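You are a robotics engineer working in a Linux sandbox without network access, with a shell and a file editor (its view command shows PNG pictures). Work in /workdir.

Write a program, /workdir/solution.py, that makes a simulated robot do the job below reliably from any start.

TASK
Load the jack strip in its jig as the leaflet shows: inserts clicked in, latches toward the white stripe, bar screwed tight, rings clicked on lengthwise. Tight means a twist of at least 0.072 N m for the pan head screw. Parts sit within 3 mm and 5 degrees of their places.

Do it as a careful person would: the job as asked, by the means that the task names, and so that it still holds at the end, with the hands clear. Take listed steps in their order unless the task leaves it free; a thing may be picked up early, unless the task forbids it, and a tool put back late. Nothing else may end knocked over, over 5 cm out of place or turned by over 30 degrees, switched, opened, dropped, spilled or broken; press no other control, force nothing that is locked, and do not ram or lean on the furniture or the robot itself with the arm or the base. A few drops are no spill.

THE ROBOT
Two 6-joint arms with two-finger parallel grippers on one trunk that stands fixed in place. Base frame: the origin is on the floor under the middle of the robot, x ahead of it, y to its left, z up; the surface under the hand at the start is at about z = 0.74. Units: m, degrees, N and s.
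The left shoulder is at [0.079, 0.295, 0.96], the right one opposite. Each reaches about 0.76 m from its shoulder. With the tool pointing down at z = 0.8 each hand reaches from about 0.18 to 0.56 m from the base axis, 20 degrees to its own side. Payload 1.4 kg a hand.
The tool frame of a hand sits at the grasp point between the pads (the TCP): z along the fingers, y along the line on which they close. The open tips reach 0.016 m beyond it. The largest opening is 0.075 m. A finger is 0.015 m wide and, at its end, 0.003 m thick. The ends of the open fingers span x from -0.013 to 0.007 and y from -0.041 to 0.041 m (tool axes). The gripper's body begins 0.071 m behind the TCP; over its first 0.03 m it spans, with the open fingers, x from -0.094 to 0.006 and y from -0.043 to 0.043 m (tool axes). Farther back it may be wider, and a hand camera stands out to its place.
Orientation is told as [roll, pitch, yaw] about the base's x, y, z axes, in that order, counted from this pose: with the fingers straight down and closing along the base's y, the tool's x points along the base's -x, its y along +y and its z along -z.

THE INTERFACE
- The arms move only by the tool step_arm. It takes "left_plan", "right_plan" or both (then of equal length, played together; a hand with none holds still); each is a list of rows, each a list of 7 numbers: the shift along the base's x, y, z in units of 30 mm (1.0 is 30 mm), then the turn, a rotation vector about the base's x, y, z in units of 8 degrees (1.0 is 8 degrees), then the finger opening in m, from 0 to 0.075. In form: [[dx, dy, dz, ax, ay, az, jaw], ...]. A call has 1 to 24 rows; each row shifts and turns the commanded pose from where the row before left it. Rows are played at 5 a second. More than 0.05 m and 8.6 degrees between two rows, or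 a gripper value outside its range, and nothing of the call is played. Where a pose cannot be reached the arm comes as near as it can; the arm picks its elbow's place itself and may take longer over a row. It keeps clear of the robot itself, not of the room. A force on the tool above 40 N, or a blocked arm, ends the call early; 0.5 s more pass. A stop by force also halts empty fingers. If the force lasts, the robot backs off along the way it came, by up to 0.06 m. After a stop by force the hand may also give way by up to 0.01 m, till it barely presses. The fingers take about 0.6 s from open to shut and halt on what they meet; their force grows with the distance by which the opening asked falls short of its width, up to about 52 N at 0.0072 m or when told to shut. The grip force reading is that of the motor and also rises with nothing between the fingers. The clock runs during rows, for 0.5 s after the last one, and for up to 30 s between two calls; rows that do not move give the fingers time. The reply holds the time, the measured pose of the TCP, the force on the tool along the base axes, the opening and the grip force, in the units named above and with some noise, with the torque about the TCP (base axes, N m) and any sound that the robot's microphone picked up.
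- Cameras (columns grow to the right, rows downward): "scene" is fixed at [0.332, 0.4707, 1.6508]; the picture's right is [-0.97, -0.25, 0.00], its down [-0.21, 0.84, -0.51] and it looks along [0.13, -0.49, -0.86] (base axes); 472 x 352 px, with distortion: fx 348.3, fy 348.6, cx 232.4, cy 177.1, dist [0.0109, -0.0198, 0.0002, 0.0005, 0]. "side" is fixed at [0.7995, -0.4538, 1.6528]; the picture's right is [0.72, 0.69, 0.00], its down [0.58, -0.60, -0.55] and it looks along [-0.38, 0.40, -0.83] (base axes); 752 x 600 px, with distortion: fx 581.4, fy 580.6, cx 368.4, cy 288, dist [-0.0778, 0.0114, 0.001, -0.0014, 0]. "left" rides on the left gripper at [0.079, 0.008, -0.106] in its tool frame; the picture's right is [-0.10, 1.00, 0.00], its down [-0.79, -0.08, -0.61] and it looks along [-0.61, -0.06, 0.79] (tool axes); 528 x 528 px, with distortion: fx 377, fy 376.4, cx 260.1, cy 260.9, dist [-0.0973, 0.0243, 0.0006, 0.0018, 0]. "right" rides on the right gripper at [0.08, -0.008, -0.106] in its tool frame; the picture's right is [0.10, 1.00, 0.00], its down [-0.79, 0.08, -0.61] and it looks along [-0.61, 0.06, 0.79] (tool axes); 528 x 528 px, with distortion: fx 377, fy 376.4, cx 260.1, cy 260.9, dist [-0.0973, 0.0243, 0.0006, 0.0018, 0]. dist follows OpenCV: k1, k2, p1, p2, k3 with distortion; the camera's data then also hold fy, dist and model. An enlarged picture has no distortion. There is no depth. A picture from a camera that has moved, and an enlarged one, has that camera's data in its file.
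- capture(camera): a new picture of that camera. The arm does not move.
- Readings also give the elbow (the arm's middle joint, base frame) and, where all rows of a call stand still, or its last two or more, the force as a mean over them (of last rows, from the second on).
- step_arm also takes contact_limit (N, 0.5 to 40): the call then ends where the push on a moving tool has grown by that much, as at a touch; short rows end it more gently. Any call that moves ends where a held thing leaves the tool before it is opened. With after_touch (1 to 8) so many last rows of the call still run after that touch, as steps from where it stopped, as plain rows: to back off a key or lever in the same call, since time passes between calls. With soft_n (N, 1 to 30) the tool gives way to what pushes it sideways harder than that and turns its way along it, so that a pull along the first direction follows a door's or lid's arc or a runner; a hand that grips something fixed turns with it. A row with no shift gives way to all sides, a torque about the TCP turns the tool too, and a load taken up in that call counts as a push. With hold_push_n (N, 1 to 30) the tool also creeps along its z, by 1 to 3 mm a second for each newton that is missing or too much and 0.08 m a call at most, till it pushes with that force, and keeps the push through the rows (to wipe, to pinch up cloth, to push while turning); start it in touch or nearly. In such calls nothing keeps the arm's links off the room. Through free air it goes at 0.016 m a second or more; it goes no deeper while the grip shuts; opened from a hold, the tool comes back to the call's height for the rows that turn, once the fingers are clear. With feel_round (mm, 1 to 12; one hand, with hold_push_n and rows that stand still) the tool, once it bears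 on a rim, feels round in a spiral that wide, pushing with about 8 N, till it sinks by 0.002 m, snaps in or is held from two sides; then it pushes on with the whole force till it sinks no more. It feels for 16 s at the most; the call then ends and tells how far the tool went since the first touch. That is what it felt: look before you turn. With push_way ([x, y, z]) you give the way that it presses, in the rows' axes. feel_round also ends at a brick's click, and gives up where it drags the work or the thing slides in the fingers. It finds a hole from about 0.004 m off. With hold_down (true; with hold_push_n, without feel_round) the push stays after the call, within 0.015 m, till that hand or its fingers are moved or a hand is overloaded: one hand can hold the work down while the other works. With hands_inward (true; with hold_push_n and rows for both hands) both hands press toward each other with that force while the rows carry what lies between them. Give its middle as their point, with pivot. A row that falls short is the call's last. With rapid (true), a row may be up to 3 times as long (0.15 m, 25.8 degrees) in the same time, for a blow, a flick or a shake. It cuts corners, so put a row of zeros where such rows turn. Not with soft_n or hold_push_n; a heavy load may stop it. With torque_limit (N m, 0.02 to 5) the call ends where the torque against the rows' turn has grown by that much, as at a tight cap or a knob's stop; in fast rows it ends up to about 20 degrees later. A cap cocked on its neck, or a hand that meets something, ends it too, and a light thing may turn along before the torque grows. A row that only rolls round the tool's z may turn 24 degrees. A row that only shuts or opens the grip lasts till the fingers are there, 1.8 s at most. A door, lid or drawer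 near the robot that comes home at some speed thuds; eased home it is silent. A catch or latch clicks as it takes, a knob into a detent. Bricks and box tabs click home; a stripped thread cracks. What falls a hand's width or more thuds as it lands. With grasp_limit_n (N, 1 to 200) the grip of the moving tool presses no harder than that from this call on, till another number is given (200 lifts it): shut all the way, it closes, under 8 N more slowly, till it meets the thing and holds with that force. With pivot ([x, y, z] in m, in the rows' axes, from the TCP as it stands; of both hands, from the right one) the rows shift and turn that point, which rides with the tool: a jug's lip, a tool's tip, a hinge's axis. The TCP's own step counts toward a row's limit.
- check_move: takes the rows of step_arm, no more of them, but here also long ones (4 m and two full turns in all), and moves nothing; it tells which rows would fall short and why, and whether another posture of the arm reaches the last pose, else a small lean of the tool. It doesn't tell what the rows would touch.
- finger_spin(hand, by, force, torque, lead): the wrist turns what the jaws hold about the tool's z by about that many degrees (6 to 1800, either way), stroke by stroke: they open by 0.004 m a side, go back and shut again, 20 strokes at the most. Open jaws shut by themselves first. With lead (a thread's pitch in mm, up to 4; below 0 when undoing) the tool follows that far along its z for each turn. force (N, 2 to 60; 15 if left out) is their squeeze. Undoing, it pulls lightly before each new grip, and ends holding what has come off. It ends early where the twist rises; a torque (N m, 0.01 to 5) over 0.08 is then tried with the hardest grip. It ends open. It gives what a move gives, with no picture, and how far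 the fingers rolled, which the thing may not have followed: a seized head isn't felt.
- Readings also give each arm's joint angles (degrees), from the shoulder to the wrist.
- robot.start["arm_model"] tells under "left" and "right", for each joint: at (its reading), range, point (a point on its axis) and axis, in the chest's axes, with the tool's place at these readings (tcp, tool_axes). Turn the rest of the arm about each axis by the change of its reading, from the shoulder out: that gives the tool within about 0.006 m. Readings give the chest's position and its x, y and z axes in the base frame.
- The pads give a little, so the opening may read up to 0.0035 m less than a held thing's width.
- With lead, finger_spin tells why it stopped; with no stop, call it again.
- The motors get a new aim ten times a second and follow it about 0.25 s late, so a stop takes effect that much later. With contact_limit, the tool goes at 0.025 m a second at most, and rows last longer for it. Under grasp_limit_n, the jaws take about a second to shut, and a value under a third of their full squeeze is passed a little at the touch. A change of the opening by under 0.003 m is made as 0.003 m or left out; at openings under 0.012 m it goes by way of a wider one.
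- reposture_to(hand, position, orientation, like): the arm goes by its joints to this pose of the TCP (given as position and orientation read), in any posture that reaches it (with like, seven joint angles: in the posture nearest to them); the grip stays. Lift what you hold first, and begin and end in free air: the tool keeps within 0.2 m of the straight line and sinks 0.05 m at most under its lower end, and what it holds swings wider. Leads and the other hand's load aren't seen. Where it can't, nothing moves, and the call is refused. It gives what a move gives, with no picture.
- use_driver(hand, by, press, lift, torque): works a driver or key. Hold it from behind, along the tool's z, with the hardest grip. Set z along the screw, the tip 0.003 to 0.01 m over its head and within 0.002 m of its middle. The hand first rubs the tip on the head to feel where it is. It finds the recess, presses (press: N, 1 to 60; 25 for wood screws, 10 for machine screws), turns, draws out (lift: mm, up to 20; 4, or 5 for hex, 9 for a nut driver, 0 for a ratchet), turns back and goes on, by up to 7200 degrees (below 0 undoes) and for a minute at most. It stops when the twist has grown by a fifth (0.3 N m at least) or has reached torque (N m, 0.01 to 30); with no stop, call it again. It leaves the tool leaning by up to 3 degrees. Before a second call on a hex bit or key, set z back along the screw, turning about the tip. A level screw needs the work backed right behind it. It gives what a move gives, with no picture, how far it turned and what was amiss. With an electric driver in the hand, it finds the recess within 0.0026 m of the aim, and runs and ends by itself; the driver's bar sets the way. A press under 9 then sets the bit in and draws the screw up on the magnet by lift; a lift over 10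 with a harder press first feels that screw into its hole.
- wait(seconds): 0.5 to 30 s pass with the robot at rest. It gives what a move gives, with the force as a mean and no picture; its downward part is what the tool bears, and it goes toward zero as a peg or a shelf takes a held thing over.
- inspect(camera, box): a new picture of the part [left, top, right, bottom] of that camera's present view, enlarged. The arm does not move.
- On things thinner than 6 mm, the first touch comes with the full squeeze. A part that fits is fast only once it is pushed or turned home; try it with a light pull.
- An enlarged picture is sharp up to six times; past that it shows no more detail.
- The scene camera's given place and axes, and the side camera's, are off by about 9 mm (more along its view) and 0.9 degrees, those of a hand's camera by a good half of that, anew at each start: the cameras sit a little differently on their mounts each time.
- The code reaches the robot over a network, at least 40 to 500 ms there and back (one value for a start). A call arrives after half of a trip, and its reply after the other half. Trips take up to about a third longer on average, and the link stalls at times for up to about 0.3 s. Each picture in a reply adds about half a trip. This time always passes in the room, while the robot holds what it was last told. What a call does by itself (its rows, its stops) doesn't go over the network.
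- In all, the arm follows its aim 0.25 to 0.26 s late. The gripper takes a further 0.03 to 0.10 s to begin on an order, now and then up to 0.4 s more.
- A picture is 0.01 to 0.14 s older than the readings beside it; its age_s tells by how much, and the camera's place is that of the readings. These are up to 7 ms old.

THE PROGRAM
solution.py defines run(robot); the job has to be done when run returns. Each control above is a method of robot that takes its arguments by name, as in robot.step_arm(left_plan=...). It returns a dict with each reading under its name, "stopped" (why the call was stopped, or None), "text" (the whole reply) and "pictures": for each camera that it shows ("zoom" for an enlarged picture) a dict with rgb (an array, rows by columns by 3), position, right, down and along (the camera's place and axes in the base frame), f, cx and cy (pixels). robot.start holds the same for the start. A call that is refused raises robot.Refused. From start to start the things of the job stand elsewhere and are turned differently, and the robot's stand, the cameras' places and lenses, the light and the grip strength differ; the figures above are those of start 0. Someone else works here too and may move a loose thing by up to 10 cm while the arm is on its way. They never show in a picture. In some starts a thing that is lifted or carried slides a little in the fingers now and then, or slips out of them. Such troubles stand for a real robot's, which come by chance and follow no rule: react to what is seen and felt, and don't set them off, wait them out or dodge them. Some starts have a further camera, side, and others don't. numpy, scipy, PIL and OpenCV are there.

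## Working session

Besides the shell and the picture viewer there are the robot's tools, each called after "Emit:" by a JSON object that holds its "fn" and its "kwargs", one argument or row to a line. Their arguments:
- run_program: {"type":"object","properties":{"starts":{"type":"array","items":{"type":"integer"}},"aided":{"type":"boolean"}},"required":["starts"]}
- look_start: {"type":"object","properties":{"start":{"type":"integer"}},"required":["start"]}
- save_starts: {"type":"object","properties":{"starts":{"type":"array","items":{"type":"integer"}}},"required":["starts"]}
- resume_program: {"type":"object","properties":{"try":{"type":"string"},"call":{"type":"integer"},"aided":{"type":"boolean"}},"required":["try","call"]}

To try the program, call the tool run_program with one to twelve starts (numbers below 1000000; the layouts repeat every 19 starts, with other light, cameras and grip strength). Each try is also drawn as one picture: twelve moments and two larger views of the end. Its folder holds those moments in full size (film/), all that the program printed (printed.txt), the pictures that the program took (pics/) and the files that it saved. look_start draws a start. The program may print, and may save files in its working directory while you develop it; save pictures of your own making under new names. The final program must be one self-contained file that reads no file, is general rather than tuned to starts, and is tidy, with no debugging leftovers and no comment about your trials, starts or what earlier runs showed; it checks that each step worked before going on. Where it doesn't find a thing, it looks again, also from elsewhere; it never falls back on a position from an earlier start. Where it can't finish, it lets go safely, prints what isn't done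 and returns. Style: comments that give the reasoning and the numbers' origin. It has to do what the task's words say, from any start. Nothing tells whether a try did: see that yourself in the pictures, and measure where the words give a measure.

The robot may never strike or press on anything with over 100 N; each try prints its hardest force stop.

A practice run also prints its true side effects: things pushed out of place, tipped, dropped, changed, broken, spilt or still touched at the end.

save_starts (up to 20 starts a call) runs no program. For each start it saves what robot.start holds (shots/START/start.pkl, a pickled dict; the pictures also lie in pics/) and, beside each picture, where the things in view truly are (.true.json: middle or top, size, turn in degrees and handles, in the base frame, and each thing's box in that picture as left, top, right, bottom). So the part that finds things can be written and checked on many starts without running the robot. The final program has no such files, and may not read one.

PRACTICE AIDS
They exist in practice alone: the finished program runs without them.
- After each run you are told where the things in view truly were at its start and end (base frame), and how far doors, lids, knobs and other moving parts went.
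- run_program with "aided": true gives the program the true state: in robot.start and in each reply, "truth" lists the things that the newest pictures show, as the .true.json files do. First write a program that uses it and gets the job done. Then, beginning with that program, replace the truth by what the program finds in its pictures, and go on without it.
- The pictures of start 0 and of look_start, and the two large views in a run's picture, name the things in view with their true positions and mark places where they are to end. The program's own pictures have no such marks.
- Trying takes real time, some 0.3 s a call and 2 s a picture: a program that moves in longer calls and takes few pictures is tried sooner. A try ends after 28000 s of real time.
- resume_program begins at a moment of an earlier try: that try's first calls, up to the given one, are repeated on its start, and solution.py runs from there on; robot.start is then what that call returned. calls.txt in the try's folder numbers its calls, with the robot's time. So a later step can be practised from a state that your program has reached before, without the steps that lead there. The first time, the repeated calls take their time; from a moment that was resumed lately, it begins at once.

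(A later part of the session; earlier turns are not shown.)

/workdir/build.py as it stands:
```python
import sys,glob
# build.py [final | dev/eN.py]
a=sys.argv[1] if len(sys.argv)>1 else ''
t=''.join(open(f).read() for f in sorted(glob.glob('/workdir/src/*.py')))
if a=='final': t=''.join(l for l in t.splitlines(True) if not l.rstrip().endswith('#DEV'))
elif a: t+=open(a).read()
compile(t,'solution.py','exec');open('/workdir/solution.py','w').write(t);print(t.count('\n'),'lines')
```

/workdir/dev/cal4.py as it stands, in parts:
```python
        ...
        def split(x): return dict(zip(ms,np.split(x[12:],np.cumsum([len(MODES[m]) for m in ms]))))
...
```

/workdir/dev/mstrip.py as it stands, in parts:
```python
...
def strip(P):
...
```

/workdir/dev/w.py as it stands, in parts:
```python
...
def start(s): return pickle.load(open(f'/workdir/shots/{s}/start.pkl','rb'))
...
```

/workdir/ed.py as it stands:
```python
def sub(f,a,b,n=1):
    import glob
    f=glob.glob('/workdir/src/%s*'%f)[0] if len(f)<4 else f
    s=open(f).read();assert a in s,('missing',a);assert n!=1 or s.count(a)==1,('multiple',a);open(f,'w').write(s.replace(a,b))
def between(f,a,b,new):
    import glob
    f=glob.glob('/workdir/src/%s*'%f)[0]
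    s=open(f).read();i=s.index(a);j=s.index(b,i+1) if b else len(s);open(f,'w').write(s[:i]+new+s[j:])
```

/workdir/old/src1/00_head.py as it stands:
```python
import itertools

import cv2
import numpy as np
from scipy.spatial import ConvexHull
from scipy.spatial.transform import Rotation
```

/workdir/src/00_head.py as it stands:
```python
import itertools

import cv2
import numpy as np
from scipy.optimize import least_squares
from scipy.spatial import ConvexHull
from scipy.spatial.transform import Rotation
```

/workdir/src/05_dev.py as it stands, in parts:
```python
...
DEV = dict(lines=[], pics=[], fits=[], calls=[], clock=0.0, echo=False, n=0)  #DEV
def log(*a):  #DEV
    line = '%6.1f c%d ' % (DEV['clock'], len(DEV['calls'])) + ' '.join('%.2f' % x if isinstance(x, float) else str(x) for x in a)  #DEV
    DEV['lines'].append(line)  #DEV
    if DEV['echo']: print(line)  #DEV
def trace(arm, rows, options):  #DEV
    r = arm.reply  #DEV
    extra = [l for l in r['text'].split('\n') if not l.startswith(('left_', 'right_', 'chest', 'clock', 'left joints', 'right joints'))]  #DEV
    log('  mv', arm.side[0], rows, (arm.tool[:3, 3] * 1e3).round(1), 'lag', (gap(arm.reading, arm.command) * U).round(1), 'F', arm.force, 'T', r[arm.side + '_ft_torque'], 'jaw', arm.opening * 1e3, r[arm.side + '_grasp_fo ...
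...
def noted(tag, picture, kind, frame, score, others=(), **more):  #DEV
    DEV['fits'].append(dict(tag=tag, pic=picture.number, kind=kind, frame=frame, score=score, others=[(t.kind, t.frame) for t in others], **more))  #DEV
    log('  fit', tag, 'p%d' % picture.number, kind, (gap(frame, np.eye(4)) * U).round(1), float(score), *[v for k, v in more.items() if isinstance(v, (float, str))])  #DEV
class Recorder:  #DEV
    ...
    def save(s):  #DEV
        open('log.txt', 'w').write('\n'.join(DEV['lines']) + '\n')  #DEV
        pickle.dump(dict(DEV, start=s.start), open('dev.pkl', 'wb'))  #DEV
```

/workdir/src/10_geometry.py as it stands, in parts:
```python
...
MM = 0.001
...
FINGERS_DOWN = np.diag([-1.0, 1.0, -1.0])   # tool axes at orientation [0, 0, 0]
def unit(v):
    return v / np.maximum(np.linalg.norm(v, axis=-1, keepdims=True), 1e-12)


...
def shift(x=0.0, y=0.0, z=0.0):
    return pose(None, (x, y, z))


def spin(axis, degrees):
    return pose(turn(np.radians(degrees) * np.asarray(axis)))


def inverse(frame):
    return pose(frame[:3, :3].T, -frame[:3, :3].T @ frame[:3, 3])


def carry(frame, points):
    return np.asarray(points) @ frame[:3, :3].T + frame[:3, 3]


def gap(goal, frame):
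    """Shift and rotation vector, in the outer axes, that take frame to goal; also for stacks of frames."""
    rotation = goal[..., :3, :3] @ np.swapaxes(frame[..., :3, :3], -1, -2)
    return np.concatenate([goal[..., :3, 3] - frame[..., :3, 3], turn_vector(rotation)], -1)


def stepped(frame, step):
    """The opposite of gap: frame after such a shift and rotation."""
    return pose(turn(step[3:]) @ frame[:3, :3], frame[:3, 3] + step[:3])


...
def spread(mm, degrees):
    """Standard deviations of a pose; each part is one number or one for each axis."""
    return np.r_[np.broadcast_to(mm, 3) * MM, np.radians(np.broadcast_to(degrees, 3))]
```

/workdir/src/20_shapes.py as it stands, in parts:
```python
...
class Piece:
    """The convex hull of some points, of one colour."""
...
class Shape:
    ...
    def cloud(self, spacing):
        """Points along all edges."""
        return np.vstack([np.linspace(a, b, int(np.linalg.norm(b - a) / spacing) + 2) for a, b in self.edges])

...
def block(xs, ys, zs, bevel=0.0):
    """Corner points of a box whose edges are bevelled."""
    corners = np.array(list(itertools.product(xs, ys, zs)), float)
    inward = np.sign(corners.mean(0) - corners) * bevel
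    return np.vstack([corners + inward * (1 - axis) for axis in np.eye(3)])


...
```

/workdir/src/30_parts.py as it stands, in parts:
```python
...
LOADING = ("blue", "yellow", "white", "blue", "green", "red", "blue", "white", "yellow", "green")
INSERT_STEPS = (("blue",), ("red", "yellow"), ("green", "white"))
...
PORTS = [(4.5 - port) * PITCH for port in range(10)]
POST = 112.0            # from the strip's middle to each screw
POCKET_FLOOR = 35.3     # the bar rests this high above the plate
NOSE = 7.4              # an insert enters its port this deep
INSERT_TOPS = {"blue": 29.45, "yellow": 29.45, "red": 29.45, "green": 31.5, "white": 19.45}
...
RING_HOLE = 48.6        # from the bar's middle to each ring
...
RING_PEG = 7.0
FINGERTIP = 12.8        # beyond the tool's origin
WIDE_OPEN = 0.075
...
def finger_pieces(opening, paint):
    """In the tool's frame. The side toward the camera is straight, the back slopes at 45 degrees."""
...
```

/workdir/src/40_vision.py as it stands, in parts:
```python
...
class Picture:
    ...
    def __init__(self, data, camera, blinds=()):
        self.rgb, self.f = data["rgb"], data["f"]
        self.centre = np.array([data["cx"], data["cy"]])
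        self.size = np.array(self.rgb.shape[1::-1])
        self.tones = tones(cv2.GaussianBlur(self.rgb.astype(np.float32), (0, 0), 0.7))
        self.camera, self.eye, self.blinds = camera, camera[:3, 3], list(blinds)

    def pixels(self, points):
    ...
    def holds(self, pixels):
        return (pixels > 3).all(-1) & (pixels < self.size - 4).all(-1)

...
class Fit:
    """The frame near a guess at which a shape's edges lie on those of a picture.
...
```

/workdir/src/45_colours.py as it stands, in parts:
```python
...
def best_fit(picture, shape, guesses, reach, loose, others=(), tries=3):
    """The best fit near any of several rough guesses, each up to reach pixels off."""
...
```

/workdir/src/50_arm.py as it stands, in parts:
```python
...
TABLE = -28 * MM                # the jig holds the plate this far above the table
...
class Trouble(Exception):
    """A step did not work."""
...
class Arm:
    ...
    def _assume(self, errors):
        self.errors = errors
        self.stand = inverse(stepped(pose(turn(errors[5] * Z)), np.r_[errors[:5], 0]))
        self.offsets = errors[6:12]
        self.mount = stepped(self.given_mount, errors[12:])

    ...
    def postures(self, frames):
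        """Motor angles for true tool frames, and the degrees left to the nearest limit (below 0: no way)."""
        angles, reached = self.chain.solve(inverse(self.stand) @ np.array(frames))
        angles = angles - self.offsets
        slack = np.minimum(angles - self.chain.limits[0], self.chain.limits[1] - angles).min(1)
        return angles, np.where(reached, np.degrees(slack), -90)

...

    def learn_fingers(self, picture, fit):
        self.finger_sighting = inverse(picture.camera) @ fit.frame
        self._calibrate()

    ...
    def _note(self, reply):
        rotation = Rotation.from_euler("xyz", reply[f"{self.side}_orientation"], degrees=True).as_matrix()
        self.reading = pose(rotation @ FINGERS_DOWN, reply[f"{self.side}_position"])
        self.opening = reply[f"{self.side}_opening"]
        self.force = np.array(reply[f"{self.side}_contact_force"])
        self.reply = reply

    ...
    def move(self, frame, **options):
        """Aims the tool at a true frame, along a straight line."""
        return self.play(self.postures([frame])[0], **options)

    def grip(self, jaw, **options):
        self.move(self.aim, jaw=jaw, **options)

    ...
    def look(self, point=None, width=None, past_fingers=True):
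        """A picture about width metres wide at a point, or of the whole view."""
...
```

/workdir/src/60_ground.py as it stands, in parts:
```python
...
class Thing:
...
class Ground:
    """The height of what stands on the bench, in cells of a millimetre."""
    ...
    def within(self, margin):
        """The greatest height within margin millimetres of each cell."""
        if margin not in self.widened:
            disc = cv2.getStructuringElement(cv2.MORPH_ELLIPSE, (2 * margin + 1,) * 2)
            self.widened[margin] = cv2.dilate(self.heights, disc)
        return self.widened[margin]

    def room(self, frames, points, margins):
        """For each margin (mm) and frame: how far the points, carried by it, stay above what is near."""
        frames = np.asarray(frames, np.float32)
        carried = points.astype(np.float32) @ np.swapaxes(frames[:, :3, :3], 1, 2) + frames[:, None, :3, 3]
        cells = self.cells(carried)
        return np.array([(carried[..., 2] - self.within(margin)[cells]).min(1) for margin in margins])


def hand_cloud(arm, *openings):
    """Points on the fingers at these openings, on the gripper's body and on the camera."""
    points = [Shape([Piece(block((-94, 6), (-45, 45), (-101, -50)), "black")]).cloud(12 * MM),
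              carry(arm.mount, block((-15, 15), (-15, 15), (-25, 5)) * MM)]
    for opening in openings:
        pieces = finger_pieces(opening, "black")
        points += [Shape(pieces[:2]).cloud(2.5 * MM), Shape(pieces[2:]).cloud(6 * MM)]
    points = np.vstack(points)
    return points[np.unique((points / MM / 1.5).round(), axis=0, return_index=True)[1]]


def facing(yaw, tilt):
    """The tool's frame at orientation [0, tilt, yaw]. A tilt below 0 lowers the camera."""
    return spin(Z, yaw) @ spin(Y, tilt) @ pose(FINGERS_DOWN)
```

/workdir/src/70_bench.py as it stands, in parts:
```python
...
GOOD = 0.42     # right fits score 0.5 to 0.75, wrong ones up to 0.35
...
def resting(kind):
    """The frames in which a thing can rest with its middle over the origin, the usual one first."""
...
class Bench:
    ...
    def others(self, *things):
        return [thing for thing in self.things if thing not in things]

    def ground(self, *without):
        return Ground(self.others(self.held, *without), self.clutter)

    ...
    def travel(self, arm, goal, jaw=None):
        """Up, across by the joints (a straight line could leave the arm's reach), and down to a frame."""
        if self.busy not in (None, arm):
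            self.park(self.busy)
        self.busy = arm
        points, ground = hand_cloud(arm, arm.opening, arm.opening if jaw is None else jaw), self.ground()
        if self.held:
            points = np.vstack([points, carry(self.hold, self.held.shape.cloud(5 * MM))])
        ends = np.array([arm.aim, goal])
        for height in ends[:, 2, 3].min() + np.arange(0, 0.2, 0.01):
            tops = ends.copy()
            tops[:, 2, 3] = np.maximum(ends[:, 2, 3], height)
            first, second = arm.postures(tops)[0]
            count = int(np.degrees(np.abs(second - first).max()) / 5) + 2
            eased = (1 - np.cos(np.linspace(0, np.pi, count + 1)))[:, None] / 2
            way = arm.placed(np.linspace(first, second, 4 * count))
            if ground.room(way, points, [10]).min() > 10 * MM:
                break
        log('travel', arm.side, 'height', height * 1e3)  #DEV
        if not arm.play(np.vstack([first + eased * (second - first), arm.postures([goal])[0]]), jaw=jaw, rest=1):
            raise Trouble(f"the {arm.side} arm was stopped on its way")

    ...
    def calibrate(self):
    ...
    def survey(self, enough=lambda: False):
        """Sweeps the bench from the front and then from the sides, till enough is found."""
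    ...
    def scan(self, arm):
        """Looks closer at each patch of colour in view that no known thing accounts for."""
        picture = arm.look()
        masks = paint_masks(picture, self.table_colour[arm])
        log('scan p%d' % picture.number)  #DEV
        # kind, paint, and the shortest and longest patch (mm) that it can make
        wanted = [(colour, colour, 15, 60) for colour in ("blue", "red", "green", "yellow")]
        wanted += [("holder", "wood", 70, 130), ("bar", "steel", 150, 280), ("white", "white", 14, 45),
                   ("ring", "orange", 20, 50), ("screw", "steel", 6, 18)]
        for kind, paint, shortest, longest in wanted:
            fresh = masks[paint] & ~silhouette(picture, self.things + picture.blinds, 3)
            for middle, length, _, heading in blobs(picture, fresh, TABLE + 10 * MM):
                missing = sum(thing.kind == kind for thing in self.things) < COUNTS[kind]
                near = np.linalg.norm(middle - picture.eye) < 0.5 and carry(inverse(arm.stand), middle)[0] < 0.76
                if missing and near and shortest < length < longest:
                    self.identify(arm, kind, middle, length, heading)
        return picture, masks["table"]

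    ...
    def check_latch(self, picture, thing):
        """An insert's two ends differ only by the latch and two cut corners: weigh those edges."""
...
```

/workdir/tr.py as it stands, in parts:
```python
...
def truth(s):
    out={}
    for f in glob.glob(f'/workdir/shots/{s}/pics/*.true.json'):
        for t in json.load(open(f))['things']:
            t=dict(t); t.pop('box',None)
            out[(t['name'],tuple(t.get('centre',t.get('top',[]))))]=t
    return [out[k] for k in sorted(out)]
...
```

```bash
cd /workdir
python3 - <<'EOF'
from ed import *
sub('30','FINGERTIP = 12.8        # beyond the tool\'s origin','FINGERTIP = 12.8        # beyond the tool\'s origin, as pictures show it\nPAD = 16.0              # the pads touch this far beyond it, as the robot\'s description says')
between('60','def hand_cloud','def facing','''def hand_cloud(arm, *openings):
    """Points on the fingers at these openings, on the gripper's body and on the camera."""
    points = [Shape([Piece(block((-94, 6), (-45, 45), (-101, -50)), "black")]).cloud(12 * MM),
              carry(arm.mount, block((-15, 15), (-15, 15), (-25, 5)) * MM)]
    for opening in openings:
        pieces, half = finger_pieces(opening + 1.5 * MM, "black"), opening / MM / 2
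        pads = [Piece(block((-8, 7), (s * half, s * (half + 3)), (8, PAD)), "black") for s in (-1, 1)]
        points += [Shape(pads + pieces[:2]).cloud(2.5 * MM), Shape(pieces[2:]).cloud(7 * MM)]
    points = np.vstack(points)
    return points[np.unique((points / MM).round(), axis=0, return_index=True)[1]]


''')
sub('70','''near = np.linalg.norm(middle - picture.eye) < 0.5 and carry(inverse(arm.stand), middle)[0] < 0.76''','''near = np.linalg.norm(middle - picture.eye) < 0.5 and 0.22 < carry(inverse(arm.stand), middle)[0] < 0.76''')
sub('70','''        wanted += [("holder", "wood", 70, 130), ("bar", "steel", 150, 280), ("white", "white", 14, 45),
                   ("ring", "orange", 20, 50), ("screw", "steel", 6, 18)]
''','''        wanted += [("holder", "wood", 70, 130), ("bar", "steel", 150, 280), ("white", "white", 14, 45)]
''')
EOF
cat > src/80_plans.py <<'EOF'
# ---------------------------------------------------------------------------
# Planning: which hand takes a thing, how, and where it sets it down
# ---------------------------------------------------------------------------

LIFT = 50 * MM   # a hand has to be able to rise this far from where it grips or lets go
REGRIP = 8.0     # what setting a thing down on its way costs, in the units of Grips.costs


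def grip_sites(kind):
    """Point between the pads, the hand's yaws, the width there, how far the pads reach past the point, a cost."""
    if kind == "bar":
        return [((0, y, 7), (90,), 16.1, 4, abs(y) / 5) for y in (-25, 0, 25)]
    if kind == "ring":
        return [((0, 0, 23), (0,), 12, 6, 0), ((0, 0, 15), (90,), 30, 4, 4)]
    if kind == "screw":
        return [((0, 0, 2), (0,), 9, depth, cost) for depth, cost in ((2, 1), (3.5, 0))]
    if kind == "white":
        return [((0, 0, 28.5), (0, 90, 180, -90), 9.4, 3.5, 1),
                ((0, 0, 15), (90, -90), 21, 4, 0), ((0, 0, 15), (0, 180), 16.4, 4, 0)]
    top = INSERT_TOPS[kind]
    return [((0, 0, top - 5), (90, -90), 21, 4, 0), ((0, 0, top - 8), (0, 180), 16.4, 4, 0)]


class Grips:
    """All the ways in which a hand can hold one kind of thing."""

    def __init__(self, kind):
        ways = [(shift(*np.multiply(point, MM)) @ facing(yaw, tilt) @ shift(z=(depth - PAD) * MM), width * MM, cost)
                for point, yaws, width, depth, cost in grip_sites(kind) for yaw in yaws for tilt in range(-180, 180, 5)]
        self.frames, self.widths, self.dislikes = map(np.array, zip(*ways))
        self.alike = np.array([spin(Z, yaw) for yaw in range(0, 360, {"bar": 180, "ring": 180, "screw": 15}.get(kind, 360))])

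    def only(self, frame, width):
        """The one grip in which the thing is held now."""
        grips = copy.copy(self)
        grips.frames, grips.widths, grips.dislikes = frame[None], np.array([width]), np.zeros(1)
        return grips

    def costs(self, arm, ground, frames, spare):
        """For each frame of the thing and each grip: the cost, and the tool's frame. The jaws open spare a side."""
        tools = np.array(frames)[:, None, None] @ self.alike @ self.frames[:, None]
        lean = np.degrees(np.arccos(np.clip(-tools[..., 2, 2], -1, 1)))
        costs = np.where((lean < 62) & (abs(tools[..., 2, 1]) < 0.35), (lean / 30) ** 2, np.inf)
        costs += 30 * abs(tools[..., 2, 1])
        for rise in (0, LIFT):
            open_ = np.isfinite(costs)
            if open_.any():
                slack = arm.postures(shift(z=rise) @ tools[open_])[1]
                costs[open_] += np.where(slack > 1, (np.maximum(12 - slack, 0) / 6) ** 2, np.inf)
        for width in np.unique(self.widths):
            open_ = np.isfinite(costs) & (self.widths == width)[:, None]
            if open_.any():
                rooms = ground.room(tools[open_], hand_cloud(arm, width + MM, width + 2 * spare), [0, 2, 5]) / MM
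                costs[open_] += np.where(rooms[0] > -4, (2, 0.4, 0.15) @ np.clip(-rooms, 0, 8), np.inf)
        best = costs.argmin(-1)
        return costs.min(-1), np.take_along_axis(tools, best[..., None, None, None], 2)[:, :, 0]


GRIPS = {kind: Grips(kind) for kind in (*INSERT_TOPS, "bar", "ring", "screw")}
ROOMY, SNUG = 6 * MM, 3 * MM   # how far each jaw stands off a thing on the table, and in the strip


class Route:
    """The cheapest way to get a thing to its seat, if need be by way of stops where it is gripped anew."""

    def __init__(self, arms, ground, kind, seat, stops):
        self.arms, self.ground, self.grips = arms, ground, GRIPS[kind]
        self.seat, self.stops = seat, list(stops)
        seating = [self.grips.costs(arm, ground, [seat], SNUG)[0][0] for arm in arms]
        self.onward = 2 * np.array(seating) + self.grips.dislikes   # by arm and grip; the seat matters most
        if self.stops:
            stopping = np.stack([self.grips.costs(arm, ground, stops, ROOMY)[0] for arm in arms], 1)
            for _ in range(3):
                self.from_stops = (stopping + self.onward).min((1, 2)) + REGRIP
                by_stops = (stopping + self.from_stops[:, None, None]).min(0) + self.grips.dislikes
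                self.onward = np.minimum(self.onward, by_stops)

    def taking(self, frame, arms):
        """Cost, arm, tool frame and width of the best grip on the thing where it lies."""
        choices = []
        for arm in arms:
            costs, tools = self.grips.costs(arm, self.ground, [frame], ROOMY)
            costs = costs[0] + self.onward[self.arms.index(arm)]
            choices.append((costs.min(), arm, tools[0, costs.argmin()], self.grips.widths[costs.argmin()]))
        return min(choices, key=lambda choice: choice[0])

    def leaving(self, arm, hold, width):
        """Where a thing that is held so goes next, and whether that is its seat."""
        grips = self.grips.only(inverse(hold), width)
        costs, tools = grips.costs(arm, self.ground, [self.seat], SNUG)
        choices = [(2 * costs[0, 0], tools[0, 0] @ hold, True)]
        if self.stops:
            costs, tools = grips.costs(arm, self.ground, self.stops, ROOMY)
            costs = costs[:, 0] + np.minimum(self.from_stops, 1000)
            choices.append((costs.min(), tools[costs.argmin(), 0] @ hold, False))
        log('leaving', [c[0] for c in choices])  #DEV
        cost, target, seated = min(choices, key=lambda choice: choice[0])
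        if np.isinf(cost):
            raise Trouble("there is no way to set it down")
        return target, seated


EOF
sed -i 's/^import itertools/import copy\nimport itertools/' src/00_head.py
python3 - <<'EOF'
import sys;sys.path.insert(0,'/workdir')
from ed import *
between('60','        frames = np.asarray(frames, np.float32)','\n\ndef hand_cloud','''        rooms = []
        for batch in np.array_split(np.asarray(frames, np.float32), len(frames) // 200 + 1):
            carried = points.astype(np.float32) @ np.swapaxes(batch[:, :3, :3], 1, 2) + batch[:, None, :3, 3]
            cells = self.cells(carried)
            rooms.append([(carried[..., 2] - self.within(margin)[cells]).min(1) for margin in margins])
        return np.hstack(rooms)

    def roomiest(self, spots):
        """Of some spots, those farthest from anything first."""
        free = cv2.distanceTransform((self.heights < TABLE + MM).astype(np.uint8), cv2.DIST_L2, 3)
        return spots[np.argsort(-np.minimum(free[self.cells(spots)], 80), kind="stable")]
''')
EOF
cat > dev/p1.py <<'EOF'
from w import *
import json
class Rb: pass
def world(s):
    rb=Rb();rb.start=start(s);arms=[Arm(rb,h) for h in('left','right')]
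    for a in arms: e=a.expected.copy();e[0]=.505;a._assume(e)
    sys.path.insert(0,'/workdir');from tr import truth
    return arms,truth(s)
arms,T=world(int(sys.argv[1]));print(str(T)[:600])
EOF
cd dev; cat ../tr.py; python3 p1.py 0
```

```text
import json,glob,sys
def truth(s):
    out={}
    for f in glob.glob(f'/workdir/shots/{s}/pics/*.true.json'):
        for t in json.load(open(f))['things']:
            t=dict(t); t.pop('box',None)
            out[(t['name'],tuple(t.get('centre',t.get('top',[]))))]=t
    return [out[k] for k in sorted(out)]
if __name__=='__main__':
    for s in range(19):
        print('==',s)
        for t in truth(s): print('  ',t['name'],t['centre'],t['size'],t['yaw'],t['tilt'],t['foot_top_z'],t.get('handles',''))
[{'name': 'blue data jack', 'centre': [0.368, -0.307, 0.755], 'size': [0.016, 0.021, 0.03], 'yaw': 1.0, 'tilt': 0, 'foot_top_z': [0.74, 0.77]}, {'name': 'blue data jack', 'centre': [0.375, 0.334, 0.755], 'size': [0.016, 0.021, 0.03], 'yaw': -137.0, 'tilt': 0, 'foot_top_z': [0.74, 0.77]}, {'name': 'blue data jack', 'centre': [0.405, 0.258, 0.755], 'size': [0.016, 0.021, 0.03], 'yaw': -94.0, 'tilt': 0, 'foot_top_z': [0.74, 0.77]}, {'name': 'cable support bar', 'centre': [0.46, 0.203, 0.746], 'size': [0.239, 0.016, 0.011], 'yaw': 1.0, 'tilt': 0, 'foot_top_z': [0.74, 0.751]}, {'name': 'cross screw
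```

```bash
cd /workdir/dev && cat > p1.py <<'EOF'
from w import *
sys.path.insert(0,'/workdir');from tr import truth
class Rb: pass
def ori(T):
    e=Rotation.from_matrix(T[:3,:3]@FINGERS_DOWN).as_euler('xyz',degrees=True);return '(y%d t%d)'%(round(e[2]),round(e[1]))
def world(s,dx=0):
    rb=Rb();rb.start=start(s);arms=[Arm(rb,h) for h in('left','right')]
    for a in arms: e=a.expected.copy();e[0]=.505+dx;a._assume(e)
    th=[Thing('strip',np.eye(4)),Thing('holder',shift(.095,.335,TABLE+.0155)),Thing('holder',shift(.095,-.27,TABLE+.012))]
    for t in truth(s):
        n=t['name'];p=shift(t['centre'][0]-.505,t['centre'][1],TABLE)
        if n.split()[0] in INSERT_TOPS: th.append(Thing(n.split()[0],p@spin(Z,t['yaw']+90)))
        if 'bar' in n: th.append(Thing('bar',p@spin(Z,t['yaw']+90)))
        if 'ring' in n: th.append(Thing('ring',p@shift(z=.012)))
        if 'pan' in n: th.append(Thing('screw',p@shift(z=.0198)))
    return arms,th
if __name__=='__main__':
  for s in map(int,sys.argv[2:]):
    arms,th=world(s,float(sys.argv[1])/1e3);print('==',s)
    jobs=[(c,shift(0,PORTS[p]*MM,-NOSE*MM)) for st in INSERT_STEPS for c in st for p in range(10) if LOADING[p]==c]
    jobs+=[('bar',shift(z=POCKET_FLOOR*MM))]+[('screw',shift(0,k*POST*MM,.0453)) for k in(1,-1)]+[('ring',shift(0,k*RING_HOLE*MM,.0463)@spin(Z,90)) for k in(1,-1)]
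    for kind,seat in jobs:
        t=max((t for t in th if t.kind==kind and not t.done),key=lambda t:t.frame[1,3]);t0=time.time()
        g=Ground([o for o in th if o is not t])
        spots=g.roomiest(np.array([(x-.505,y,0) for x in(.34,.3,.38) for y in(0,.04,-.04,.08,-.08)]))[:1]
        stops=[shift(*p)@spin(Z,y)@resting(kind)[0] for p in spots for y in range(0,360,30)] if kind in INSERT_TOPS else [shift(0,k*RING_HOLE*MM,.0463) for k in(1,-1)] if kind=='screw' else []
        R=Route(arms,g,kind,seat,stops);out=''
        for _ in range(4):
            c,a,T,w=R.taking(t.frame,arms);h=inverse(T)@t.frame
            if np.isinf(c): out+=' NONE';break
            t.frame,fin=R.leaving(a,h,w);out+=' %.1f %s w%d %s->%s'%(c,a.side[0],w*1e3,ori(T),ori(t.frame@inverse(h)))
            if fin:break
        t.frame=seat;t.done=True;print(kind,round(seat[1,3]*1e3),out,'| %.0fs'%(time.time()-t0))
EOF
python3 p1.py 0 0 6 & python3 p1.py 20 8 > /tmp/b.txt; wait; cat /tmp/b.txt
```

```text
== 0
blue 88  8.1 l w21 (y43 t0)->(y-150 t0) 0.1 l w21 (y30 t-5)->(y-90 t-5) | 0s
blue 29  0.7 l w21 (y-94 t-15)->(y-90 t-15) | 0s
blue -29  0.8 r w16 (y91 t-15)->(y0 t-15) | 0s
red -10  6.9 l w21 (y86 t-40)->(y-90 t-40) | 0s
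yellow 68  5.8 r w21 (y96 t-35)->(y90 t-35) | 0s
yellow -68  0.3 r w16 (y97 t-10)->(y0 t-10) | 0s
green 10  7.3 r w21 (y96 t-25)->(y90 t-25) | 0s
green -88  2.2 r w21 (y69 t-5)->(y90 t-5) | 0s
white 49  3.3 l w9 (y-69 t-10)->(y-90 t-10) | 1s
white -49  14.9 r w16 (y33 t-40)->(y0 t-40) 3.3 r w9 (y90 t-10)->(y90 t-10) | 1s
bar 0  2.1 l w16 (y1 t-25)->(y-90 t-25) | 0s
screw 112  0.9 l w9 (y-105 t10)->(y90 t10) | 1s
== 8
blue 88  0.3 l w21 (y-91 t-10)->(y-90 t-10) | 0s
blue 29  1.3 l w16 (y13 t-20)->(y0 t-20) | 0s
blue -29  2.1 r w16 (y106 t-20)->(y0 t-20) | 0s
red -10  7.1 l w21 (y88 t-40)->(y-90 t-40) | 0s
yellow 68  12.5 r w16 (y33 t-25)->(y0 t-25) 3.1 l w21 (y-90 t-15)->(y-90 t-15) | 0s
yellow -68  0.7 r w16 (y94 t-15)->(y0 t-15) | 0s
green 10  12.6 r w21 (y104 t0)->(y90 t0) 4.6 l w21 (y-90 t-25)->(y-90 t-25) | 0s
green -88  2.4 r w21 (y85 t-10)->(y90 t-10) | 0s
white 49  7.1 l w9 (y-103 t-20)->(y-90 t-20) | 1s
white -49  4.0 r w9 (y124 t-20)->(y90 t-20) | 1s
bar 0  3.0 l w16 (y-7 t-30)->(y-90 t-30) | 0s
screw 112  1.3 l w9 (y120 t20)->(y90 t20) | 1s
screw -112  8.6 l w9 (y0 t-40)->(y-75 t-40) | 1s
ring 49  6.8 r w12 (y0 t-45)->(y90 t-45) | 0s
ring -49  2.3 r w12 (y0 t-25)->(y90 t-25) | 0sTraceback (most recent call last):
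  File "/workdir/dev/p1.py", line 23, in <module>
    t=max((t for t in th if t.kind==kind and not t.done),key=lambda t:t.frame[1,3]);t0=time.time()
ValueError: max() iterable argument is empty
```

```bash
cd /workdir && python3 - <<'EOF'
from ed import *
sub('50','''    def learn_fingers(self''','''    def anchor(self, strip=None):
        """Takes the strip as just seen for the truth, while the arm stays near this posture; or gives that up."""
        if strip is None:
            self._assume(self.errors)
        else:
            self.stand = inverse(strip) @ self.stand

    def learn_fingers(self''')
sub('50','''    def grip(self, jaw, **options):''','''    def nudge(self, frame, **options):
        """Changes the aim by what the tool lacks to a frame, so that the joints' lag drops out."""
        return self.move(stepped(self.aim, gap(frame, self.tool)), **options)

    def grip(self, jaw, **options):''')
sub('70','''        self.busy = arm
        points''','''        self.busy = arm
        arm.anchor()
        points''')
EOF
cat > src/85_hands.py <<'EOF'
# ---------------------------------------------------------------------------
# Handling: picking up, lining up, setting down
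# ---------------------------------------------------------------------------

HOVER = 25 * MM   # the hand takes its close looks from this far above


class Hands(Bench):
    def close_up(self, arm, thing, extra):
        return arm.look(thing.middle, np.ptp(thing.shape.points, axis=0).max() + extra)

    def spot(self, arm, thing, reach):
        """Measures anew a thing that should be within reach of where it is known to be."""
        picture = self.close_up(arm, thing, 0.02 + 2 * reach)
        pixels = reach * picture.f / np.linalg.norm(thing.middle - picture.eye)
        guesses = [shift(*unit(thing.middle - picture.eye) * depth * reach) @ thing.frame for depth in (-0.4, 0, 0.4)]
        fit = best_fit(picture, thing.shape, guesses, pixels, spread(4, (0.7, 0.7, 10)), self.others(thing))
        noted('spot', picture, thing.kind, fit.frame, fit.score, self.others(thing), moved=str(gap(fit.frame, thing.frame) * U))  #DEV
        if fit.score > GOOD:
            thing.frame = fit.frame
            self.check_latch(picture, thing)
        return fit.score > GOOD

    def pick(self, thing, route):
        """Takes a thing and lifts it. Returns the arm and the width at which it holds."""
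        for _ in range(4):   # a close look may change the best grip
            cost, arm, tool, width = route.taking(thing.frame, self.arms)
            log('take', thing.kind, cost, arm.side, width * 1e3, Rotation.from_matrix(tool[:3, :3] @ FINGERS_DOWN).as_euler('xyz', degrees=True).round())  #DEV
            if np.isinf(cost):
                raise Trouble("no hand can get a grip on it")
            grip = inverse(thing.frame) @ tool
            self.travel(arm, shift(z=HOVER) @ tool, jaw=width + 2 * ROOMY)
            if not self.spot(arm, thing, 15 * MM):
                self.things.remove(thing)
                raise Trouble("it is no longer where it was seen")
            tool, planned = thing.frame @ grip, tool
            if np.linalg.norm(gap(tool, planned)[3:]) < 0.3 and arm.postures([tool])[1][0] > 0:
                break
        else:
            raise Trouble("it can't be made out well enough")
        arm.move(shift(z=12 * MM) @ tool, pace=10)
        arm.nudge(tool, pace=5)
        log('at grip', gap(arm.tool, tool) * U)  #DEV
        arm.grip(0, rest=2)
        if not width - 4.5 * MM < arm.opening < width + 2 * MM:   # the pads give by up to 3.5 mm
            self.let_go(arm, ROOMY)
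            raise Trouble("the grip missed it")
        self.held, self.hold = thing, self.squeezed(inverse(arm.tool) @ thing.frame, inverse(grip))
        arm.move(shift(z=HOVER) @ tool, pace=10)
        self.see_held(arm, self.close_up_held(arm))
        return arm, width

    @staticmethod
    def squeezed(hold, planned):
        """The pads centre a thing and turn it flat between them; the rest of its offset stays."""
        return stepped(planned, gap(hold, planned) * (1, 0, 1, 0, 1, 0))

    def close_up_held(self, arm, extra=0.02):
        self.held.frame = arm.tool @ self.hold
        return self.close_up(arm, self.held, extra)

    def see_held(self, arm, picture):
        """Measures how the thing sits in the fingers: it may have slid or swivelled between the pads."""
        thing, tool = self.held, picture.camera @ inverse(arm.mount)
        axes = np.kron(np.eye(2), tool[:3, :3])
        loose = axes @ np.diag(spread((2, 0.7, 2), (2, 5, 2)) ** 2) @ axes.T
        fit = Fit(picture, thing.shape, tool @ self.hold, loose, self.others(thing), (16, 8, 4))
        if fit.score < 0.5:
            guesses = [tool @ spin(Y, angle) @ self.hold for angle in (-20, -10, 0, 10, 20)]
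            fit = max(fit, best_fit(picture, thing.shape, guesses, 80, loose, self.others(thing)), key=lambda fit: fit.score)
        noted('held', picture, thing.kind, fit.frame, fit.score, self.others(thing), moved=str(gap(inverse(tool) @ fit.frame, self.hold) * U))  #DEV
        if fit.score > GOOD:
            self.hold = inverse(tool) @ fit.frame
        return fit.score > GOOD

    def see_strip(self, arm, picture):
        """Ties the arm, and the picture, to the strip in it."""
        fit = Fit(picture, self.strip.shape, np.eye(4), spread(3, 0.4), self.others(self.strip), (24, 10, 4))
        noted('strip', picture, 'strip', fit.frame, fit.score, self.others(self.strip))  #DEV
        if fit.score > GOOD:
            arm.anchor(fit.frame)
            picture.camera = inverse(fit.frame) @ picture.camera
        return fit.score > GOOD

    def line_up(self, arm, goal, within, tries=6):
        """Brings the held thing to a frame over the strip, by pictures that show both."""
        for _ in range(tries):
            picture = self.close_up_held(arm, 0.05)
            self.see_strip(arm, picture)
            self.see_held(arm, picture)
            miss = gap(goal, arm.tool @ self.hold)
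            log('line_up miss', miss * U)  #DEV
            if (abs(miss) < within).all():
                return True
            arm.nudge(goal @ inverse(self.hold), pace=8)
        return False

    def let_go(self, arm, spare):
        """Opens the jaws and lifts them clear."""
        if self.held:
            self.held.frame = arm.tool @ self.hold
        self.held = None
        tool = arm.tool
        arm.grip(arm.opening + 2 * spare, rest=2)
        arm.move(shift(z=HOVER) @ tool, pace=8)


EOF
python3 - <<'EOF'
import sys;sys.path.insert(0,'/workdir')
from ed import *
sub('40','''        self.camera, self.eye, self.blinds = camera, camera[:3, 3], list(blinds)
''','''        self.camera, self.blinds = camera, list(blinds)

    @property
    def eye(self):
        return self.camera[:3, 3]
''')
EOF
cat > dev/e8.py <<'EOF'
def run(robot):
    robot=Recorder(robot)
    try:
        b=Hands(robot);b.calibrate();b.survey();print(len(b.things),len(DEV['calls']))
        jobs=[(c,shift(0,PORTS[p]*MM,-NOSE*MM)) for st in INSERT_STEPS for c in st for p in range(10) if LOADING[p]==c]
        for n,(kind,seat) in enumerate(jobs[:6]):
            t=max((t for t in b.things if t.kind==kind and not t.done),key=lambda t:t.frame[1,3]);t.done=True
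            for _ in range(3):
                g=b.ground(t)
                spots=g.roomiest(np.array([(x-.505,y,0) for x in(.34,.3,.38) for y in(0,.04,-.04,.08,-.08)]))[:1]
                R=Route(b.arms,g,kind,seat,[shift(*p)@spin(Z,y)@resting(kind)[0] for p in spots for y in range(0,360,30)])
                try: a,w=b.pick(t,R)
                except Trouble as e: print(kind,e);break
                T,fin=R.leaving(a,b.hold,w)
                b.travel(a,shift(z=HOVER)@T@inverse(b.hold))
                if not fin:
                    a.move(shift(z=6*MM)@T@inverse(b.hold),pace=10);a.nudge(shift(z=-3*MM)@T@inverse(b.hold),pace=3);log('down',gap(a.tool@b.hold,T)*U)
                    b.let_go(a,ROOMY);b.spot(a,t,5*MM);continue
                def see(tag):
                    p=b.close_up_held(a,.05);b.see_strip(a,p);b.see_held(a,p);log(tag,gap(a.tool@b.hold,T)*U);print(kind,tag,(gap(a.tool@b.hold,T)*U).round(1),'click' in a.heard)
                b.line_up(a,shift(z=(NOSE+5)*MM)@T,spread((.7,.7,2),.8))
                if n%2==0:
                    a.move(shift(z=-10*MM)@a.aim,pace=2);see('in');a.move(shift(z=-10*MM)@a.aim,pace=2);see('in2')
                else: a.move(shift(z=-4*MM)@a.aim,pace=2)
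                a.move(a.aim,rest=10,hold_push_n=25,feel_round=3,push_way=[0,0,-1]);see('felt')
                log(robot.check_move(**{a.side+'_plan':[[0,0,0,0,0,0,0]]})['text'])
                a.command=a.reading;a.move(a.aim,rest=2)
                b.let_go(a,SNUG)
                p=b.close_up(a,t,.05);b.see_strip(a,p);b.spot(a,t,4*MM);print('  end',(gap(t.frame,seat)*U).round(1))
                r=a.reply;r=robot.reposture_to(hand=a.side,position=r[a.side+'_position'],orientation=r[a.side+'_orientation']);a._note(a.reply);a.command=a.reading;a._note(r);trace(a,0,'reposture')
                break
    finally: robot.save()
EOF
python3 build.py dev/e8.py
```

```text
1389 lines
```

Emit:
{"fn": "run_program", "kwargs": {
  "starts": [25,27]
}}

```text
start 25: the program ran to its end; ended at 492 s after 294 calls; force stops 0; side effects: none; picture: runs/010_start25/film.png
truly, at the start (base frame, m): cable support bar middle [0.559, 0.192, 0.746], turned -20.0 degrees; blue data jack middle [0.55, 0.316, 0.755], turned -82.0 degrees; yellow phone jack middle [0.584, -0.161, 0.755], turned -83.0 degrees; white coax coupler middle [0.399, 0.301, 0.757], turned -111.0 degrees; blue data jack middle [0.395, -0.273, 0.755], turned 11.0 degrees; green fiber coupler middle [0.425, -0.336, 0.756], turned -117.0 degrees; red alarm jack middle [0.45, 0.278, 0.755], turned 63.0 degrees; blue data jack middle [0.501, 0.316, 0.755], turned -121.0 degrees; white coax coupler middle [0.663, -0.201, 0.757], turned -53.0 degrees; yellow phone jack middle [0.482, -0.323, 0.755], turned -1.0 degrees; green fiber coupler middle [0.519, -0.217, 0.756], turned -127.0 degrees; pan head screw middle [0.6, 0.36, 0.757], turned -90.0 degrees; orange cable ring middle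 [0.6, -0.245, 0.762], turned 0.0 degrees; pan head screw middle [0.6, 0.31, 0.757], turned -90.0 degrees; orange cable ring middle [0.6, -0.295, 0.762], turned 0.0 degrees; cross screwdriver middle [0.489, -0.413, 0.755], turned -15.0 degrees
truly, at the end (base frame, m): cable support bar middle [0.559, 0.192, 0.746], turned -20.0 degrees; blue data jack middle [0.505, 0.029, 0.776], turned -90.0 degrees; yellow phone jack middle [0.505, 0.068, 0.776], turned -91.0 degrees; white coax coupler middle [0.399, 0.301, 0.757], turned -111.0 degrees; blue data jack middle [0.505, -0.029, 0.776], turned -89.0 degrees; green fiber coupler middle [0.425, -0.336, 0.756], turned -117.0 degrees; red alarm jack middle [0.505, -0.01, 0.776], turned -90.0 degrees; blue data jack middle [0.505, 0.088, 0.776], turned -90.0 degrees; white coax coupler middle [0.663, -0.201, 0.757], turned -53.0 degrees; yellow phone jack middle [0.505, -0.068, 0.776], turned -90.0 degrees; green fiber coupler middle [0.519, -0.217, 0.756], turned -127.0 degrees; pan head screw middle [0.6, 0.36, 0.757], turned -90.0 degrees; orange cable ring middle [0.6, -0.245, 0.762], turned 0.0 degrees; pan head screw middle [0.6, 0.31, 0.757], turned -90.0 degrees; orange cable ring middle [0.6, -0.295, 0.762], turned 0.0 degrees; jack strip middle [0.505, 0.0, 0.784], turned -90.0 degrees
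18 79
blue in [-0.  -0.2  7.5  0.1 -0.6  0. ] False
blue in2 [-0.  -0.2  4.6  0.2 -1.2 -0.1] False
blue felt [ 0.1 -0.2  1.1 -0.2 -1.5 -0.2] False
  end [ 0.3 -0.6  0.9 -0.3 -1.5 -0.3]
blue felt [0.1 0.4 1.  0.7 0.  0.6] False
  end [ 0.3  0.5  1.3  0.6 -0.1  0.6]
blue in [-0.5 -0.1  6.9  0.2 -0.1 -0.1] False
blue in2 [-0.6 -0.   4.6  0.3  0.   0. ] False
blue felt [-0.6 -0.   0.5  0.3  0.5  0.8] False
  end [-0.5 -0.1  0.6  0.3  0.4  0.7]
red felt [ 0.   0.5  1.3 -2.1  1.4 -0. ] False
  end [ 0.  -0.2  1.3 -2.   1.1 -0.1]
yellow in [ 0.3  0.1  6.1  0.6 -0.3 -0.4] False
yellow in2 [ 0.3  0.2  5.   0.8 -0.5 -0.3] False
yellow felt [ 0.3  0.4  1.5  1.4 -0.6 -0.2] False
  end [ 0.2  0.2  1.5  1.4 -0.6 -0.3]
yellow felt [-0.7 -0.1  0.4  0.3  1.1  0.3] False
  end [-0.8 -0.1  1.   0.3  0.9  0.3]

start 27: the program ran to its end; ended at 550 s after 290 calls; force stops 0; side effects: none; picture: runs/010_start27/film.png
truly, at the start (base frame, m): cable support bar middle [0.528, 0.209, 0.746], turned -7.0 degrees; blue data jack middle [0.366, 0.177, 0.755], turned -77.0 degrees; yellow phone jack middle [0.597, -0.125, 0.755], turned -57.0 degrees; white coax coupler middle [0.533, 0.35, 0.757], turned -103.0 degrees; blue data jack middle [0.355, -0.296, 0.755], turned 16.0 degrees; green fiber coupler middle [0.441, -0.35, 0.756], turned -95.0 degrees; red alarm jack middle [0.548, 0.313, 0.755], turned 88.0 degrees; blue data jack middle [0.358, 0.279, 0.755], turned -91.0 degrees; white coax coupler middle [0.41, -0.109, 0.757], turned -56.0 degrees; yellow phone jack middle [0.509, -0.242, 0.755], turned 4.0 degrees; green fiber coupler middle [0.548, -0.247, 0.756], turned -76.0 degrees; pan head screw middle [0.6, 0.36, 0.757], turned -90.0 degrees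; orange cable ring middle [0.6, -0.245, 0.762], turned 0.0 degrees; pan head screw middle [0.6, 0.31, 0.757], turned -90.0 degrees; orange cable ring middle [0.6, -0.295, 0.762], turned 0.0 degrees; cross screwdriver middle [0.675, -0.417, 0.755], turned 8.0 degrees
truly, at the end (base frame, m): cable support bar middle [0.528, 0.209, 0.746], turned -7.0 degrees; blue data jack middle [0.506, 0.028, 0.781], turned -90.0 degrees; yellow phone jack middle [0.506, 0.068, 0.779], turned -90.0 degrees; white coax coupler middle [0.533, 0.35, 0.757], turned -103.0 degrees; blue data jack middle [0.505, -0.031, 0.783], turned -90.0 degrees; green fiber coupler middle [0.441, -0.35, 0.756], turned -95.0 degrees; red alarm jack middle [0.505, -0.011, 0.78], turned -89.0 degrees; blue data jack middle [0.505, 0.086, 0.777], turned -90.0 degrees; white coax coupler middle [0.41, -0.109, 0.757], turned -56.0 degrees; yellow phone jack middle [0.505, -0.07, 0.782], turned -90.0 degrees; green fiber coupler middle [0.548, -0.247, 0.756], turned -76.0 degrees; pan head screw middle [0.6, 0.36, 0.757], turned -90.0 degrees; orange cable ring middle [0.6, -0.245, 0.762], turned 0.0 degrees; pan head screw middle [0.6, 0.31, 0.757], turned -90.0 degrees; orange cable ring middle [0.6, -0.295, 0.762], turned 0.0 degrees; jack strip middle [0.505, -0.001, 0.788], turned -90.0 degrees
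18 84
blue in [ 0.2 -0.1  7.2  0.2 -0.7 -0. ] False
blue in2 [ 0.2  0.1  5.5  0.3 -0.9 -0. ] False
blue felt [ 0.4  5.7  2.5 12.5 -1.1 -0.8] False
  end [ 0.2  5.9  1.  12.1 -0.6 -0.9]
blue felt [ 0.1  0.7  3.7 -0.5  1.3  0.1] False
  end [ 0.1  0.1  3.5 -0.7  1.1  0.1]
blue in [-0.8 -0.2  6.6 -0.2  0.9  0. ] False
blue in2 [-0.9 -0.2  5.5  0.1  0.9  0.1] False
blue felt [-0.6 -0.2  2.6 -0.8  0.8 -0.6] False
  end [-0.9 -0.   3.4 -0.6  0.3  0.1]
red felt [ 0.2 -0.   1.  -1.1 -1.3  0.7] False
  end [ 0.2 -0.1  0.9 -0.9 -1.5  0.7]
yellow in [-1.2 10.8 -3.5  2.7  0.3  0.4] False
yellow in2 [-1.2 10.5 -4.1  1.1  0.5  0.6] False
yellow felt [-1.4  9.  -4.3 -1.2  0.   0.2] False
  end [-0.3 10.  -5.3 -1.2 -0.1  0.2]
yellow felt [-0.1 -0.8  5.5 -0.1  0.1 -0.1] False
  end [ 0.1 -0.5  7.6  0.1 -0.2  0.2]
```

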